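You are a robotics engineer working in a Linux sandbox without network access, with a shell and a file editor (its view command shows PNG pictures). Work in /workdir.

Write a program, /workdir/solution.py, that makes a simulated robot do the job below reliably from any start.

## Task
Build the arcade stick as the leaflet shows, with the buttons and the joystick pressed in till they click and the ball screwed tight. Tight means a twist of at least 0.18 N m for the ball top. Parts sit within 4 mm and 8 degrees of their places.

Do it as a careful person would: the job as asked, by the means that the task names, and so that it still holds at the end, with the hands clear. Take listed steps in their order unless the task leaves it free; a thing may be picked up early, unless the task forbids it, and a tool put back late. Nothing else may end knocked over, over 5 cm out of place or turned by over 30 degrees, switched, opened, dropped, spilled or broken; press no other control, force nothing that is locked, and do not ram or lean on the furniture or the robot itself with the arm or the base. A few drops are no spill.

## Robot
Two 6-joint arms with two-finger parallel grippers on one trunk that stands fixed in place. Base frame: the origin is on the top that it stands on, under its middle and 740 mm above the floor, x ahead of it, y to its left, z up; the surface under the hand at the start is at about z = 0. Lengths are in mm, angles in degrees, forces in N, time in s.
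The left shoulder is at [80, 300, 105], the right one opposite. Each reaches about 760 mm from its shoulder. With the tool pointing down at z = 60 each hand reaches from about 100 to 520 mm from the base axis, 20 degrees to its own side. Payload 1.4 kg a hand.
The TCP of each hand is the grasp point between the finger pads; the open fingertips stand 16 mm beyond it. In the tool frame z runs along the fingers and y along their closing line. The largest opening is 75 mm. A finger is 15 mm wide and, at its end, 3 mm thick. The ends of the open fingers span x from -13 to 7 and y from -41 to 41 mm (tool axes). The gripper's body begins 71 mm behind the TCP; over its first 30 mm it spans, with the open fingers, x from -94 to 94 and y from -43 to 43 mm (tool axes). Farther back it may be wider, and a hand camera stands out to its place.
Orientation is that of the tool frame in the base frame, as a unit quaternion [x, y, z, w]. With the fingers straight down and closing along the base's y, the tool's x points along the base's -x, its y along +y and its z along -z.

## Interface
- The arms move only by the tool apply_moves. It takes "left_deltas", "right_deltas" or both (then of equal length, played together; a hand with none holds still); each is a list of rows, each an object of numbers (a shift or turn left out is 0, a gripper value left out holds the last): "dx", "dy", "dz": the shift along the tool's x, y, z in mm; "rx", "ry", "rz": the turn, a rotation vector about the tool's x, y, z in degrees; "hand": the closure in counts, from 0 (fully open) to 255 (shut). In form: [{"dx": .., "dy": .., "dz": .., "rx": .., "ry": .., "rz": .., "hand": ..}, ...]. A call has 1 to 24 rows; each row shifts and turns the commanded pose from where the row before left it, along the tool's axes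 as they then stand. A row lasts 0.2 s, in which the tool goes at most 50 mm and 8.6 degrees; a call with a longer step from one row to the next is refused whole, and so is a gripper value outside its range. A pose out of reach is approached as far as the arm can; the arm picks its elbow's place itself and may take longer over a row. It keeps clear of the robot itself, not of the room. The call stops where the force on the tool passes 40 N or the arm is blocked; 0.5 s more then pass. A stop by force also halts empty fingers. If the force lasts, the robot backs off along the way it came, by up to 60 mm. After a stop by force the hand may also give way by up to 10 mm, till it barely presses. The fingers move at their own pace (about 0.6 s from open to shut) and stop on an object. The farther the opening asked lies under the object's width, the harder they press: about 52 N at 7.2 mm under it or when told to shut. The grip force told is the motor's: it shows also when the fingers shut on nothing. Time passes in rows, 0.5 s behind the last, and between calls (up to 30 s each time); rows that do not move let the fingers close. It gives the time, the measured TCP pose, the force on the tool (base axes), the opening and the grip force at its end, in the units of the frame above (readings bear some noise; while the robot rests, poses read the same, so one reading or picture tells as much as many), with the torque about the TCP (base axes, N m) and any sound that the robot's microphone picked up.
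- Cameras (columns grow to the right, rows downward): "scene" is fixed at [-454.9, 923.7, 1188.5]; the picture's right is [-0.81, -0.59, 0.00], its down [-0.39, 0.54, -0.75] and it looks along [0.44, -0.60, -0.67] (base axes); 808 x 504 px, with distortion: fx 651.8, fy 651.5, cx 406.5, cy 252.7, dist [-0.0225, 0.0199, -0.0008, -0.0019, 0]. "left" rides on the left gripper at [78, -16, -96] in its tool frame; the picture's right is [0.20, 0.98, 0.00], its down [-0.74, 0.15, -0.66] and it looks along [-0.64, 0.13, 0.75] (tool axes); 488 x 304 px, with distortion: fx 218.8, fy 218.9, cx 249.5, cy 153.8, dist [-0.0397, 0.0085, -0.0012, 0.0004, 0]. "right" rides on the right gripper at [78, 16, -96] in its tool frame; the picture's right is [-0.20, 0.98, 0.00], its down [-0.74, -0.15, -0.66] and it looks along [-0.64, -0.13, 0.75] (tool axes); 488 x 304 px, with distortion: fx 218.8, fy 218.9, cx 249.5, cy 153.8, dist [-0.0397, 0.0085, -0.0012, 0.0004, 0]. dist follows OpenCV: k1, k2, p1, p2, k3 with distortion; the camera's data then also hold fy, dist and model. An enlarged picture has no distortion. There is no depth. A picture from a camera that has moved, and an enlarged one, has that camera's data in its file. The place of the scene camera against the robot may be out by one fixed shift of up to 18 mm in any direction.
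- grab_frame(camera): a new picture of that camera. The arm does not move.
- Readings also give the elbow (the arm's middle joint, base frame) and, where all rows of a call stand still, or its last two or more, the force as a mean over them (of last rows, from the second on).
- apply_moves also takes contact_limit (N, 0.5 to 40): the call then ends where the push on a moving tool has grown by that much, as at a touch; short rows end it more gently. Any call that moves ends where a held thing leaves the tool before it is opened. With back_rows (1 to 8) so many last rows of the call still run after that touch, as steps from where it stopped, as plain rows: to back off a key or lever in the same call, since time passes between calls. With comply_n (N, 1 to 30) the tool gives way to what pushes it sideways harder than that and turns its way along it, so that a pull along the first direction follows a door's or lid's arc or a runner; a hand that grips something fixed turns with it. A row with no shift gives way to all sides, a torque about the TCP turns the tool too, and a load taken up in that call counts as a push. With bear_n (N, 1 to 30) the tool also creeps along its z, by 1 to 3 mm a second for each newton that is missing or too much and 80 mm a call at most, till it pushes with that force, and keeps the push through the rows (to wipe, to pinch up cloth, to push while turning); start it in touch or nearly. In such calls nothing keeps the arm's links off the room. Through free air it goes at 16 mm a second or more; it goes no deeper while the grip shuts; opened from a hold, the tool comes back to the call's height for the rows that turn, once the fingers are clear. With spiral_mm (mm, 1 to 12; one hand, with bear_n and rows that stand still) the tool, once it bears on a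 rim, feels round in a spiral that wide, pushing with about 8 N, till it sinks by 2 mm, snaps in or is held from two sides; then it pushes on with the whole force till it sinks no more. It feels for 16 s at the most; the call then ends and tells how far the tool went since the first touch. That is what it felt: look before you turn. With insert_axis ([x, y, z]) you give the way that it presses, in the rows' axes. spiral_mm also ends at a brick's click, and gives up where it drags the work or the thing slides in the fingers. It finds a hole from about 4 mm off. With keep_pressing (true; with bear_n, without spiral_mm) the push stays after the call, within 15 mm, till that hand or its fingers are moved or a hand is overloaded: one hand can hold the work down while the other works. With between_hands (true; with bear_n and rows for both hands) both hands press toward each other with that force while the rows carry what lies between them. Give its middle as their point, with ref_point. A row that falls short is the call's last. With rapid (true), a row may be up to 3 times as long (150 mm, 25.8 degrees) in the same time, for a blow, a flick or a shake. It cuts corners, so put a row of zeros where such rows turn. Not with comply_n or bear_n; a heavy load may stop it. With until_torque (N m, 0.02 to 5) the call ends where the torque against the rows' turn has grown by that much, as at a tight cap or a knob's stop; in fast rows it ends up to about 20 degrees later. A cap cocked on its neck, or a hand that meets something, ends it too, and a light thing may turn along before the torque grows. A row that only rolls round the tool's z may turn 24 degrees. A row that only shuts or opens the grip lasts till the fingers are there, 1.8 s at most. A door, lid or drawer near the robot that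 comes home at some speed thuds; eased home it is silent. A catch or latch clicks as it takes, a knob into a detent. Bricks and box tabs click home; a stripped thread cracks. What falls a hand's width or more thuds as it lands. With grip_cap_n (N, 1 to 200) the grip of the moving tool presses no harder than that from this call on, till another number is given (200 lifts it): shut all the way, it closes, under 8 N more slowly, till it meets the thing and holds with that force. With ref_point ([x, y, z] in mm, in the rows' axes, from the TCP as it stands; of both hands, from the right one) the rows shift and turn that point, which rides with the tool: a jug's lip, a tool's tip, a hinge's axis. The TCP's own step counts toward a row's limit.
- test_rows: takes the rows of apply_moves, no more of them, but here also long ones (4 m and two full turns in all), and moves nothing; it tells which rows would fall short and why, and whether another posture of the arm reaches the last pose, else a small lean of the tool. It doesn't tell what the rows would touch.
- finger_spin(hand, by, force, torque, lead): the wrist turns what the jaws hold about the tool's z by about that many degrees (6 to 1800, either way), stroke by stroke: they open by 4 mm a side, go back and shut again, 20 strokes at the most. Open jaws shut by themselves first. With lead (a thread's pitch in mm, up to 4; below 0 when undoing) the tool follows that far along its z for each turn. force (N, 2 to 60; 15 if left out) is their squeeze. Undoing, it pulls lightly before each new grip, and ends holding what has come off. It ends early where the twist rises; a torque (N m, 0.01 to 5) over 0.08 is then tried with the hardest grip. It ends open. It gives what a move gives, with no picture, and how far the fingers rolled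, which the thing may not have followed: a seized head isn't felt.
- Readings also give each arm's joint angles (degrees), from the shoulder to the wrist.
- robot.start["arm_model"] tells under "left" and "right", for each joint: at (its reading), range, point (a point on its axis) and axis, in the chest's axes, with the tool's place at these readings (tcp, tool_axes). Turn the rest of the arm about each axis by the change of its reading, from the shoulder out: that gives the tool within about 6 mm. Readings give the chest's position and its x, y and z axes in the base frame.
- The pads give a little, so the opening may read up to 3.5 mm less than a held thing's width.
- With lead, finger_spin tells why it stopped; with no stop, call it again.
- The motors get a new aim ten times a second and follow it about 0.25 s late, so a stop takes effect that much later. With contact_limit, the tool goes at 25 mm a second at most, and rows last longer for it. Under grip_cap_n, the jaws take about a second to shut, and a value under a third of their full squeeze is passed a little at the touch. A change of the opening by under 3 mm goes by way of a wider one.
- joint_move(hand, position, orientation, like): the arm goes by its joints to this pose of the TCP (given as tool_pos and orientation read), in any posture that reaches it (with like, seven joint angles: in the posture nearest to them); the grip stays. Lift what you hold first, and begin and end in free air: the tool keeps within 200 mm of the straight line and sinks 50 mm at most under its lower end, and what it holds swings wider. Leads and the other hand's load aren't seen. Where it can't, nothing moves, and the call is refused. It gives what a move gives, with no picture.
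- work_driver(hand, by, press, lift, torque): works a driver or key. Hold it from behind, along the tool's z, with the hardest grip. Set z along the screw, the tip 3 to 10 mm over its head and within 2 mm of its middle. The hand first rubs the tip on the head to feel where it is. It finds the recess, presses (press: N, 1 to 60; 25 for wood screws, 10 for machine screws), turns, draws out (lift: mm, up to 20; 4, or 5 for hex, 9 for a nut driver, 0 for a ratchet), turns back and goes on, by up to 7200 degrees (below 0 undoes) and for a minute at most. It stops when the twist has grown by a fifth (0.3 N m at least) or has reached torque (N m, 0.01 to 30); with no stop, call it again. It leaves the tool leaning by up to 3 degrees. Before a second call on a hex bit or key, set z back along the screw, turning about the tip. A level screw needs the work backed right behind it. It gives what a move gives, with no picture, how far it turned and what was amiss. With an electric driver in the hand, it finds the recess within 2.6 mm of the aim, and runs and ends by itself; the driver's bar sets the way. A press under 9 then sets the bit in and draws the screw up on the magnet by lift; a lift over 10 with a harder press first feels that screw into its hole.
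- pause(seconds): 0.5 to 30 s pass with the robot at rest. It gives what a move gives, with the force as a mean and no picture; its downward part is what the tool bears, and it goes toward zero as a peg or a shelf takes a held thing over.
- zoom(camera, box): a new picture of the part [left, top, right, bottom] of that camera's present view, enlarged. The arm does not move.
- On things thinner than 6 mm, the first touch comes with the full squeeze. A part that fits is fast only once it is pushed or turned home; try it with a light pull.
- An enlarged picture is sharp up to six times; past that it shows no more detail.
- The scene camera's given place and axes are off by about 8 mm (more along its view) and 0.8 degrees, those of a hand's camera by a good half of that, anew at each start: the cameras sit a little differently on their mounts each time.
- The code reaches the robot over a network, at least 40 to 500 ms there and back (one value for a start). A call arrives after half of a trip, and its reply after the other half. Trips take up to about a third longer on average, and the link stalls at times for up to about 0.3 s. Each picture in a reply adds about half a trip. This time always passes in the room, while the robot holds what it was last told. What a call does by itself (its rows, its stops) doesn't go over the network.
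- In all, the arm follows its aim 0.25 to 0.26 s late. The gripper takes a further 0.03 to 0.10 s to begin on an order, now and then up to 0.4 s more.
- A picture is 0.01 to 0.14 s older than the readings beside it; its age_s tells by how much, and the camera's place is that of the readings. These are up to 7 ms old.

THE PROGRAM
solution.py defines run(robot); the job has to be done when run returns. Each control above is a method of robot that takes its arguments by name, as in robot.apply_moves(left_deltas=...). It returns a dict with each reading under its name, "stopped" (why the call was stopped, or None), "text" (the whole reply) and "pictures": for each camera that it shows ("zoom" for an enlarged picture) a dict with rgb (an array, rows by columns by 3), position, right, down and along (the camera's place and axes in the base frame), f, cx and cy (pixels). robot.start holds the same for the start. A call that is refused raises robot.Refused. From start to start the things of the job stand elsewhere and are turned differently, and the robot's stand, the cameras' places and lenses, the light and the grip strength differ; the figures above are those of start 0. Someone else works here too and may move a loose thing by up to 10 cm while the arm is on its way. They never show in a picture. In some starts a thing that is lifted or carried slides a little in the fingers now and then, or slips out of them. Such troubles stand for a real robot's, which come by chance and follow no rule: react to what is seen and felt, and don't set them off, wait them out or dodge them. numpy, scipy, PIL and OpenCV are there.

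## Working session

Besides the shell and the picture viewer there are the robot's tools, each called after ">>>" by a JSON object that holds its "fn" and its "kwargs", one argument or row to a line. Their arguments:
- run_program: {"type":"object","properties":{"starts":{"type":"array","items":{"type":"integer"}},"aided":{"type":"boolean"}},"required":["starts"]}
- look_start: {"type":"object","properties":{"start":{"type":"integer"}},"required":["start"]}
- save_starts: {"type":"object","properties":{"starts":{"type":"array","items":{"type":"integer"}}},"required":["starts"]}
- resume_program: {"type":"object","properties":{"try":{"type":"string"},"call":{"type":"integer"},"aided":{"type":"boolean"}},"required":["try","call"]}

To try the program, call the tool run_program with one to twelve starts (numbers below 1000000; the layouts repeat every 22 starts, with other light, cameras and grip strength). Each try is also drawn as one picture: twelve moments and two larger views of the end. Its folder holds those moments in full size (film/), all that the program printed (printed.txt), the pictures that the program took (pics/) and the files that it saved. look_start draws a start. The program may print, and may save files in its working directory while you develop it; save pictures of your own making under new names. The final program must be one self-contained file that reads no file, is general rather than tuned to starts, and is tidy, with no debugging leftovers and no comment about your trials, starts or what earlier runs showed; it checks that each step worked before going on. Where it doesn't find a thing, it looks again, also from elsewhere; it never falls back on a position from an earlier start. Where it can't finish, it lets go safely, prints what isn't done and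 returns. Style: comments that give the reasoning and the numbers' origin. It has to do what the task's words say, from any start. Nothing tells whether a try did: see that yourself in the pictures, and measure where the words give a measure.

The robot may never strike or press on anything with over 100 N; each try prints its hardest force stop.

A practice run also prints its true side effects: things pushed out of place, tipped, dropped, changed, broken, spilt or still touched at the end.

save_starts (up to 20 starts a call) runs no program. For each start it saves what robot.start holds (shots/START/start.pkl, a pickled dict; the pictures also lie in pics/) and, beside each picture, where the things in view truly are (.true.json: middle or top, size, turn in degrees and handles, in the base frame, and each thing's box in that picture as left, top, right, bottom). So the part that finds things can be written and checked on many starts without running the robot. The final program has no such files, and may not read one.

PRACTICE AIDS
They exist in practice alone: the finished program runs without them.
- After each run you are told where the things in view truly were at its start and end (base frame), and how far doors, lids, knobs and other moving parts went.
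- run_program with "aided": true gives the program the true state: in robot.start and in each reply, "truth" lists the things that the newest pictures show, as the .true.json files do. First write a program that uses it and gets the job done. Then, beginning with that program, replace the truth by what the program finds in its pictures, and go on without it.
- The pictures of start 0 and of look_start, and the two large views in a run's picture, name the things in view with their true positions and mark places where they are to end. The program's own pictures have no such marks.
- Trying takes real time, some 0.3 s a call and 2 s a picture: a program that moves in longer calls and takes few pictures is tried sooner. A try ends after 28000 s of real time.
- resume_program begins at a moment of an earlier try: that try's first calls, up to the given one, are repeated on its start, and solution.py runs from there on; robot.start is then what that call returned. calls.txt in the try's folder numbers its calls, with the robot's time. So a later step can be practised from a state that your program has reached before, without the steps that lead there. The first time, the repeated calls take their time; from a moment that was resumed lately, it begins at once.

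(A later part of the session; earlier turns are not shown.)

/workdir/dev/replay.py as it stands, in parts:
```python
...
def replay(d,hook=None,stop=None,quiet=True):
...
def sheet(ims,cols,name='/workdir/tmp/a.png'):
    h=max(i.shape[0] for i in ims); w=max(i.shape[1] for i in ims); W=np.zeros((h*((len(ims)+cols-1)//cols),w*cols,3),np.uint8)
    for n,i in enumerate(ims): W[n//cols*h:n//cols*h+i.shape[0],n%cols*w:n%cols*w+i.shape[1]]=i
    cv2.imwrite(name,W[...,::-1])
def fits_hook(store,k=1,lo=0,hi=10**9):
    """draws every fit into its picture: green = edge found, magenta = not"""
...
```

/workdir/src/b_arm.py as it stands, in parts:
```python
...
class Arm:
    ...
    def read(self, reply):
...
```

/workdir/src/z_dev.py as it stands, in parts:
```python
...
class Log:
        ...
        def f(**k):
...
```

```bash
cd /workdir; grep -v 'support\|trimmed' runs/017_start1/printed.txt | cut -c1-110 | head -90
```

```text
--- orange button right 2.49 yaw -109 -74 tilt 0
opening 26.0 56.2
 126.9 [53] seen [ 1.33 -0.99 26.7   0.07 -0.03 -0.48] F [-0.46 -0.23 -0.07]
 137.7 [61] entered [-1.03 -0.18 14.94  0.82  1.73 -0.51] F [-1.92 -1.71 -0.6 ]
tips 13.860467215036483
 139.8 [62] down [-0.45 -0.04  9.5   0.35  0.55  0.13] F [2.7 3.3 1. ]
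 145.4 [64] touch [-0.61 -0.79  2.31  0.    0.    0.  ] F [2.3 3.  2.2]
   [65] apply_moves: heard: snap
 147.1 [65] press 8 [-1.   -0.89 -0.62  0.    0.    0.  ] F [-0.6 -0.9  6.6]
--- purple button left 5.95 yaw 160 136 tilt 18
opening 25.9 55.8
 190.7 [90] seen [ 1.79 -1.4  28.69 -0.76 -1.86 -0.16] F [ 0.24 -0.42  0.26]
 204.1 [101] seen [-0.6  -0.01 23.27 -0.41 -1.3  -0.14] F [ 1.24 -1.42  0.02]
 217.5 [112] seen [-2.43  1.16 26.61 -0.31 -1.   -0.11] F [ 1.18 -1.1   0.85]
 231.2 [123] seen [ 1.77 -1.89 22.6   0.41 -0.16 -0.12] F [ 1.03 -1.    1.25]
 247.2 [135] entered [ 0.73 -0.56 21.37  0.87 -0.14 -0.22] F [-1.89  2.09 -0.23]
 247.2 [136] blocked [ 1.25 -0.46 21.57  0.53 -1.01 -0.29] F [-1.89  2.09 -0.23]
tips 14.850411621992864
 252.9 [139] down [-0.35  0.08 19.72  0.88  0.33  0.22] F [ 2.  -3.3  1.8]
 258.6 [141] touch [-1.02  2.89  4.03  0.    0.    0.  ] F [ 3.2 -2.6  5.1]
   [142] apply_moves: heard: snap
 260.4 [142] press 8 [-0.89  3.99  1.89  0.    0.    0.  ] F [0.8 0.8 9.3]
--- red button right 2.8 yaw -84 -89 tilt 0
opening 32.0 55.8
 292.6 [159] seen [ 0.21 -0.87 24.18  0.9   1.01 -0.24] F [ 0.71  0.52 -0.69]
 300.9 [165] entered [-0.53 -0.05 18.6   1.52  1.7  -0.25] F [-2.49 -2.23 -0.74]
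tips 14.374143686720041
 303.3 [166] down [ 0.65 -0.58 11.84 -0.   -0.1  -0.16] F [3.1 2.8 0.8]
 308.5 [168] touch [-0.47 -0.65  1.53  0.    0.    0.  ] F [1.7 0.6 2. ]
   [170] apply_moves: heard: snap
 312.1 [170] press 11 [-1.03 -0.08 -0.67  0.    0.    0.  ] F [-1.2 -1.8  9. ]
--- yellow button right 2.34 yaw 170 -134 tilt 0
opening 32.2 55.7
 335.2 [182] seen [ 0.18  0.2  26.06  1.29  1.57  0.09] F [-1.86 -1.22 -0.27]
 348.6 [192] entered [ 0.27  0.72 17.31  2.18  2.4   0.11] F [-0.32 -0.66  0.29]
tips 16.11484049323157
 351.1 [193] down [0.14 0.19 7.75 0.06 0.41 0.09] F [2.8 2.7 0.3]
 356.6 [195] touch [-2.28 -1.29  2.68  0.    0.    0.  ] F [3.2 2.4 2.3]
   [196] apply_moves: heard: snap
 358.3 [196] press 8 [-2.64 -1.21  0.43  0.    0.    0.  ] F [ 0.4 -0.6  7.4]
--- green button right 2.25 yaw -173 -134 tilt 0
opening 32.0 55.4
 384.6 [212] seen [-1.21 -0.26 23.57  2.69  0.45  0.3 ] F [-0.14 -0.65 -0.51]
 395.3 [220] entered [ 0.07 -0.12 19.59  3.25  0.03  0.34] F [-0.39 -0.47  0.35]
 395.3 [221] blocked [-0.01  0.03 19.74  3.06  0.14  0.3 ] F [-0.39 -0.47  0.35]
 401.0 [225] entered [-0.15  0.34 18.85  3.22  0.1   0.37] F [-1.53 -0.93  0.14]
tips 15.626104416943448
 403.6 [226] down [-0.69 -1.29 10.35  0.19  0.53  0.2 ] F [2.2 2.1 1.2]
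 409.0 [228] touch [-0.33 -0.01  1.94  0.    0.    0.  ] F [0.9 0.4 2.6]
   [230] apply_moves: heard: snap
 412.4 [230] press 11 [-0.26 -0.11  0.24  0.    0.    0.  ] F [-0.6 -0.2 10.2]
--- blue button right 2.29 yaw 156 -149 tilt 0
opening 32.0 55.8
 439.8 [246] seen [-0.94  0.31 24.28 -0.08 -2.84  0.04] F [0.4  0.26 0.04]
 443.1 [248] entered [ 0.27  0.57 17.47 -0.04 -4.19  0.04] F [-0.79 -0.72  0.44]
tips 14.599729775571562
 445.6 [249] down [-0.67  0.02 10.56 -0.04  0.08 -0.32] F [2.8 1.8 1.3]
 451.1 [251] touch [-1.36 -0.51  1.81  0.    0.    0.  ] F [ 1.1 -0.3  2.7]
   [252] apply_moves: heard: snap
 452.8 [252] press 8 [-1.18 -0.75  0.34  0.    0.    0.  ] F [ 0.2 -0.1  5.6]
--- green button right 2.41 yaw -141 -119 tilt 0
opening 32.2 56.5
 483.1 [270] seen [ 0.11 -0.72 24.58 -1.49  1.1   0.16] F [ 0.77  0.97 -0.47]
 489.0 [274] entered [-0.21 -0.87 18.42 -1.98  1.82  0.14] F [-0.99 -1.25  0.34]
tips 16.946514310570358
 491.5 [275] down [ 1.02 -0.4   8.47 -0.32 -0.18 -0.04] F [1.2 3.  0.6]
 496.5 [277] touch [-0.14 -0.42  2.75  0.    0.    0.  ] F [ 0.8 -0.2  1.4]
   [278] apply_moves: heard: snap
 498.2 [278] press 8 [-0.35 -0.09  0.54  0.    0.    0.  ] F [-0.4  0.5  5.5]
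--- blue button right 2.43 yaw -117 -134 tilt 0
opening 31.7 55.9
 525.7 [294] seen [ 0.53  0.22 26.23 -1.43  0.14  0.15] F [ 0.46  0.19 -0.18]
 528.9 [296] entered [-0.56 -1.21 15.74 -3.05  1.07  0.12] F [-1.1  -1.09  0.11]
tips 13.307295190676642
 531.3 [297] down [ 0.45 -0.44 11.31 -0.22 -0.42  0.1 ] F [2.  2.1 0.2]
 536.8 [299] touch [-0.8  -0.58  1.64  0.    0.    0.  ] F [0.1 1.  3.1]
   [300] apply_moves: heard: snap
 538.6 [300] press 8 [-1.09 -0.41  0.25  0.    0.    0.  ] F [-1.6 -1.1  7.2]
--- red button right 4.73 yaw -139 -134 tilt 12
opening 32.0 56.1
 562.5 [312] seen [ 0.16 -0.27 26.17 -1.03 -0.31 -0.21] F [0.1  0.18 0.38]
 575.9 [322] entered [ 0.06 -0.06 14.03 -2.97 -0.21 -0.14] F [-0.55 -0.75  0.19]
tips 15.037537110689945
 578.1 [323] down [ 0.83 -0.05  9.68 -0.31 -0.4   0.21] F [1.6 2.1 0.8]
   [325] apply_moves: heard: snap
 583.5 [325] touch [-3.45 -2.28  2.46  0.    0.    0.  ] F [-0.2  1.8  6.1]
 592.1 [330] NO SNAP [-6.58 -3.23 -3.61  0.    0.    0.  ] F [ 0.5  0.8 25.3]
--- yellow button right 2.27 yaw -169 -134 tilt 0
opening 32.0 55.8
 616.2 [344] seen [-0.32  0.08 26.93  0.32 -2.05 -0.16] F [ 0.02 -0.34 -0.51]
```

```bash
cd /workdir && sed -n '/--- joystick/,/--- shaft/p' runs/017_start1/printed.txt | cut -c1-120; cat > tmp/r.py <<'E'
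exec(open('/workdir/dev/replay.py').read())
np.set_printoptions(precision=2,suppress=True,linewidth=200)
S={}; h=fits_hook(S,1,320,999); N=[]
def hook(g,r):
    h(g,r); A=g['Arm']; nud=A.nudge
    def n2(a,step,learn=True):
        q=a.q; b=a.bias; nud(a,step,learn); N.append((r.n+34,a.side,learn,np.degrees(step),np.degrees(a.q-q),np.degrees(b),np.degrees(a.q)))
    A.nudge=n2
g=replay('017',hook)
pickle.dump(N,open('tmp/nudges.pkl','wb'))
print([k[0]+34 for k in S])
sheet(list(S.values()),4)
E
python3 tmp/r.py 2>&1 | tail -3
```

```text
--- joystick left 1.01 yaw -176 136 tilt 6
 641.1 [357] part support 0.82 n 93 moved [-0.12  1.98  0.15  0.48 -0.5   1.09]
opening 7.9 56.2
 650.6 [361] held support 0.82 n 73 moved [ 0.44 -0.19  0.95 -0.63  1.34 -1.12]
 650.6 [361] case support 0.98 n 334 moved [-0.55  1.21  0.53  0.13 -0.24  0.05]
 666.1 [372] trimmed [ 0.08 -0.01 29.78 -0.05 -0.79  0.23] F [-0.11  0.1  -1.61]
 666.1 [373] held support 0.84 n 103 moved [ 1.13  0.22  0.12  0.49 -1.56  0.49]
 666.1 [373] case support 0.75 n 339 moved [ 0.75  0.84 -0.31  0.22 -0.63  0.55]
 666.1 [373] seen [-0.57 -0.7  30.68 -0.44  0.39  0.22] F [-0.11  0.1  -1.61]
 674.4 [379] trimmed [-0.9   0.58 30.48 -0.19  0.49  0.24] F [ 1.06 -0.83 -0.7 ]
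 676.9 [381] entered [-1.52 -0.1  23.55 -1.02 -0.09  0.16] F [-1.09  1.16 -1.46]
tips 37.80642594924651
 679.5 [382] down [-1.62 -0.17  1.78 -0.37  0.13 -0.56] F [ 2.7 -2.3 -1.1]
 681.2 [383] press 6 [-1.15 -0.51  0.41 -0.54  0.07 -0.51] F [-1.2  1.1  3.6]
   [384] apply_moves: heard: snap
 682.9 [384] press 12 [-1.13  0.39 -0.73 -0.41 -0.06 -0.66] F [-1.1  1.6 11. ]
--- dust washer left 3.41 yaw 155 -164 tilt 0
 689.9 [388] part support 1.00 n 48 moved [-0.01  1.18 -0.7  -0.    0.16  0.  ]
opening 37.8 15.7
 700.1 [392] held support 0.93 n 38 moved [ 1.33  0.43  0.68  0.26 -0.05  0.  ]
 700.1 [392] case support 0.92 n 405 moved [-0.67  0.12 -1.33  0.28 -0.28 -0.09]
 715.7 [403] trimmed [ 0.29  0.23 49.34 -0.51  0.12  0.03] F [ 1.55 -1.33 -0.19]
 715.7 [404] held support 0.85 n 51 moved [-0.06  0.09 -0.07 -0.01 -0.55  0.  ]
 715.7 [404] case support 0.97 n 431 moved [ 0.27  0.38 -0.07  0.2   0.04  0.1 ]
 715.7 [404] seen [-0.03 -0.72 48.08  0.27 -0.26 -0.16] F [ 1.55 -1.33 -0.19]
 721.5 [408] trimmed [-0.37  0.06 47.82  0.57 -0.12 -0.08] F [ 0.21 -0.22 -0.17]
 724.0 [410] entered [-0.88  0.11 40.58  0.09  1.1  -0.17] F [-1.3   0.91 -0.04]
tips -2.8751911293102523
 726.9 [411] down [-1.18 -2.51 27.22 -0.23 -1.57  0.06] F [ 0.4  0.2 10.2]
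--- shaft sleeve left 2.38 yaw 93 136 tilt 6
[357, 361, 373, 388, 392, 404, 414, 424, 434, 440, 446, 458]
```

View /workdir/tmp/a.png

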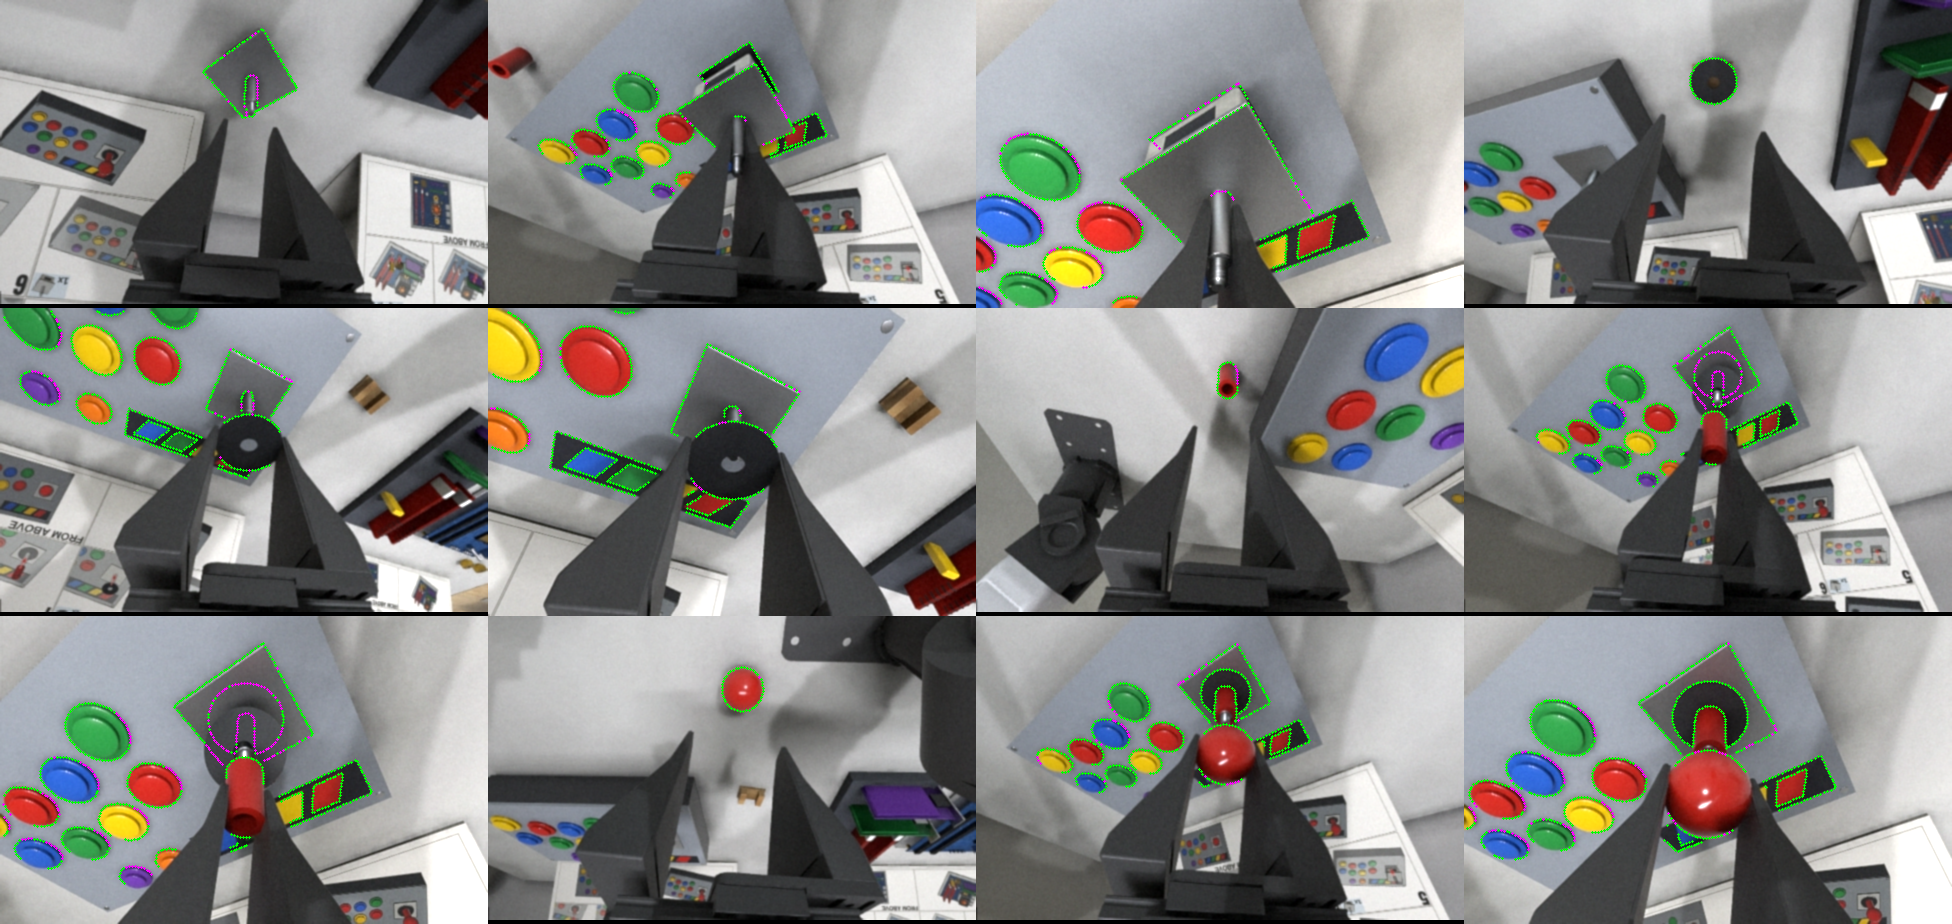

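View /workdir/runs/017_start1/film.png

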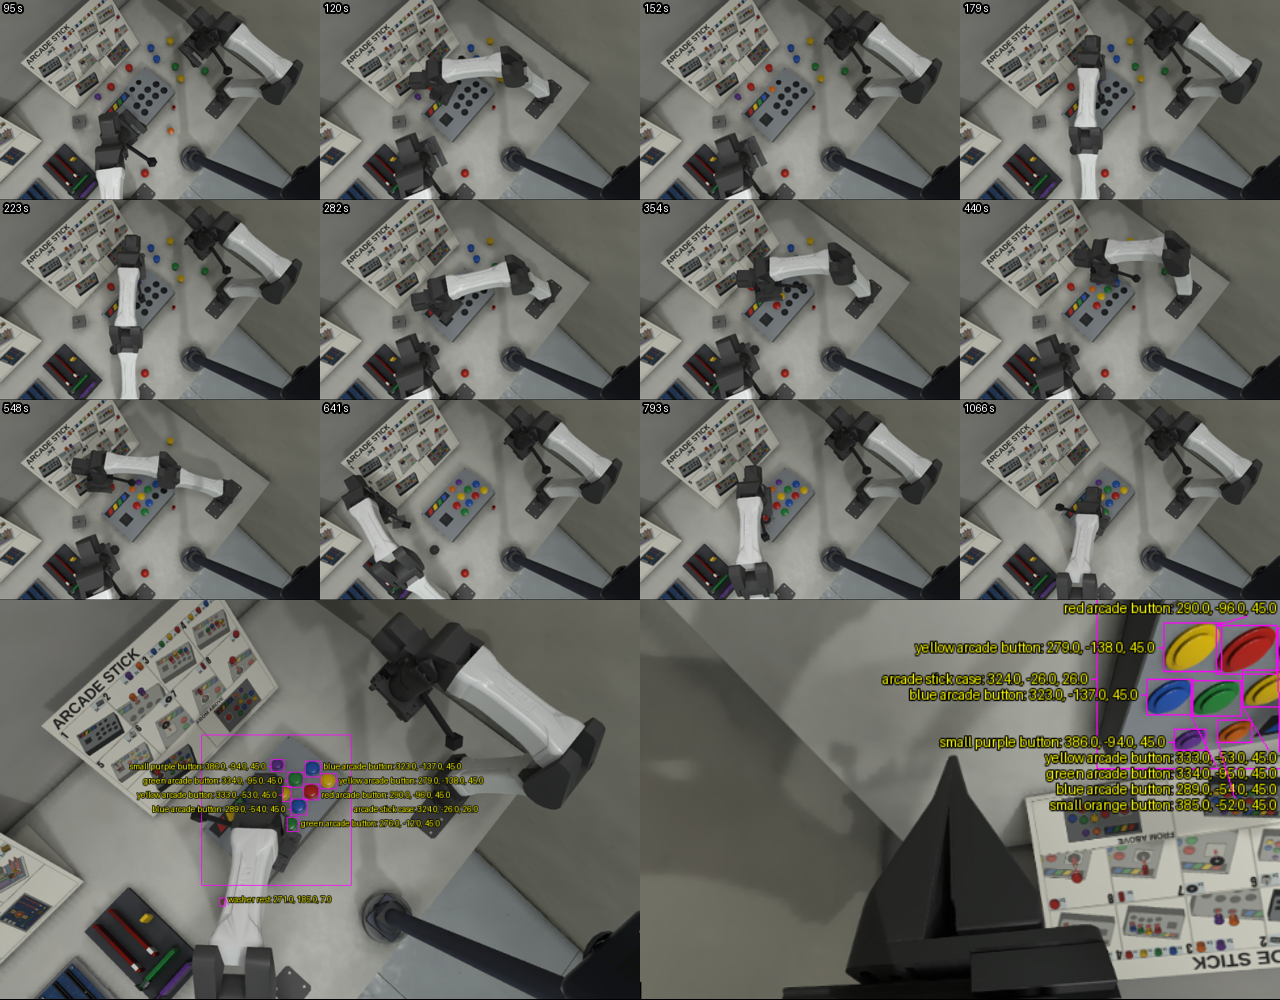

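```bash
cd /workdir && cat > tmp/q.py <<'E'
import pickle,numpy as np,cv2
np.set_printoptions(precision=2,suppress=True,linewidth=200)
N=pickle.load(open('tmp/nudges.pkl','rb'))
for n,side,learn,st,mv,b,q in N:
    if 172<n<225 or 360<n<410: print(n,side[0],int(learn),' '.join('%5.2f'%x if x else '     ' for x in st),'|',' '.join('%5.2f'%x if abs(x)>.06 else '     ' for x in mv),'|',' '.join('%5.2f'%x for x in b[1:5]))
im=cv2.imread('runs/017_start1/pics/'+[f for f in sorted(__import__('os').listdir('runs/017_start1/pics')) if f.endswith('zoom.png')][-4]); cv2.imwrite('tmp/a.png',cv2.resize(im[150:304,170:290],None,fx=5,fy=5,interpolation=cv2.INTER_CUBIC))
E
python3 tmp/q.py
```

```text
175 r 1        0.62                         |        0.27             -0.14  0.10 | -0.42 -0.12 -0.22 -0.25
181 r 1        0.28       -0.12             |        0.25  0.08 -0.23             |  0.03 -0.12 -0.17 -0.25
184 r 1                   -0.16             |             -0.06 -0.29             |  0.06 -0.12 -0.06 -0.25
186 r 1                    0.16             |  0.13              0.13             |  0.06 -0.12  0.07 -0.25
188 r 1                          0.13       |                          0.11       |  0.06 -0.12  0.11 -0.25
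190 r 1                    0.09             |       -0.06  0.07       -0.10       |  0.06 -0.12  0.11 -0.23
192 r 0        1.67                         |  0.08  1.49                         |  0.06 -0.12  0.21 -0.23
201 r 1                          0.49       | -0.07                    0.09       | -0.20  0.02 -0.24 -0.23
207 r 1        0.81       -0.13  0.19       |  0.13  1.00              0.36  0.11 | -0.15 -0.12 -0.14  0.17
209 r 1                          0.16       |                               -0.07 | -0.34 -0.12 -0.23  0.00
211 r 1                          0.14       |                          0.33  0.07 | -0.34 -0.12 -0.23  0.21
214 r 1       -0.27             -0.34       |  0.14 -0.13             -0.25       | -0.34 -0.12 -0.23  0.03
216 r 1                         -0.14       |                   -0.07 -0.36       | -0.47 -0.12 -0.23 -0.06
218 r 1                    0.09             |                    0.07  0.08       | -0.47 -0.12 -0.23  0.17
220 r 0        1.45                         |        0.79  0.08 -0.09             | -0.47 -0.12 -0.20  0.17
223 r 0       -0.95                         |       -1.02                         | -0.47 -0.12 -0.20  0.17
364 l 1                   -0.18 -0.30       | -0.07  0.08       -0.43 -0.16       | -0.39 -0.26  0.01  0.14
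366 l 1                    0.28 -0.25       |                                     | -0.39 -0.26  0.27  0.01
368 l 1                    0.25 -0.22       | -0.07              0.72 -0.43       | -0.39 -0.26  0.52 -0.18
370 l 1                   -0.39             | -0.09             -0.35             | -0.39 -0.26  0.06  0.03
372 l 1                   -0.11             |                                     | -0.39 -0.26  0.02  0.03
375 l 1                   -0.14 -0.24       |                   -0.34 -0.13       | -0.39 -0.26 -0.09  0.03
377 l 1                    0.17             |                    0.07  0.10       | -0.39 -0.26  0.12 -0.07
379 l 1                    0.13 -0.14       |              0.06       -0.07       | -0.39 -0.26  0.22 -0.07
381 l 0        1.56                         |        1.30       -0.19  0.26 -0.09 | -0.39 -0.26  0.36 -0.14
395 l 1        0.80        0.16 -0.23       | -0.16  0.45  0.13  0.17 -0.48       | -0.17 -0.06 -0.01 -0.14
397 l 1        0.30       -0.10             |        0.70       -0.19  0.16  0.07 |  0.17 -0.06 -0.02  0.10
399 l 1       -0.40                         |       -0.13                   -0.10 | -0.23 -0.06  0.07  0.10
401 l 1       -0.30                         |                    0.06        0.07 | -0.49 -0.06  0.07  0.10
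403 l 1       -0.28                         | -0.08 -0.74       -0.11 -0.10       | -0.74 -0.06  0.07  0.10
406 l 1                          0.19       |  0.10                    0.54  0.09 | -0.29 -0.06  0.07  0.10
408 l 1                   -0.13             |                         -0.11       | -0.29 -0.06  0.07 -0.24
```

```bash
cd /workdir && cat > tmp/q.py <<'E'
import pickle,glob,json,numpy as np,cv2
TR=pickle.load(open('tmp/truth.pkl','rb'))
print({tuple(x['name'].split()[0] for x in TR[s] if 'arcade button' in x['name']) for s in TR})
seen={}
for f in glob.glob('shots/*/pics/*.true.json')+glob.glob('shots/*/*.true.json'):
    d=json.load(open(f)); d=d if isinstance(d,list) else d.get('things',d)
    for t in d:
        if t['name'] in('leaflet','washer rest'): seen[(f.split('/')[1],t['name'],tuple(t['centre']))]=t
for k,t in sorted(seen.items()): print(k,t['size'],t['yaw'])
import os
z=[f for f in sorted(os.listdir('runs/017_start1/pics')) if f.endswith('zoom.png')]
a=cv2.imread('runs/017_start1/pics/'+z[-4]); b=cv2.imread('runs/017_start1/pics/'+z[-3]); c=cv2.imread('runs/017_start1/pics/'+z[-1])
k=lambda im,x,y:cv2.resize(im[y:y+100,x:x+100],None,fx=5,fy=5,interpolation=cv2.INTER_CUBIC)
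cv2.imwrite('tmp/a.png',np.hstack([k(a,195,195),k(b,370,45),k(c,195,70)]))
E
python3 tmp/q.py
```

```text
{('red', 'yellow', 'blue', 'green', 'blue', 'red'), ('red', 'yellow', 'green', 'blue', 'green', 'blue', 'red', 'yellow')}
```

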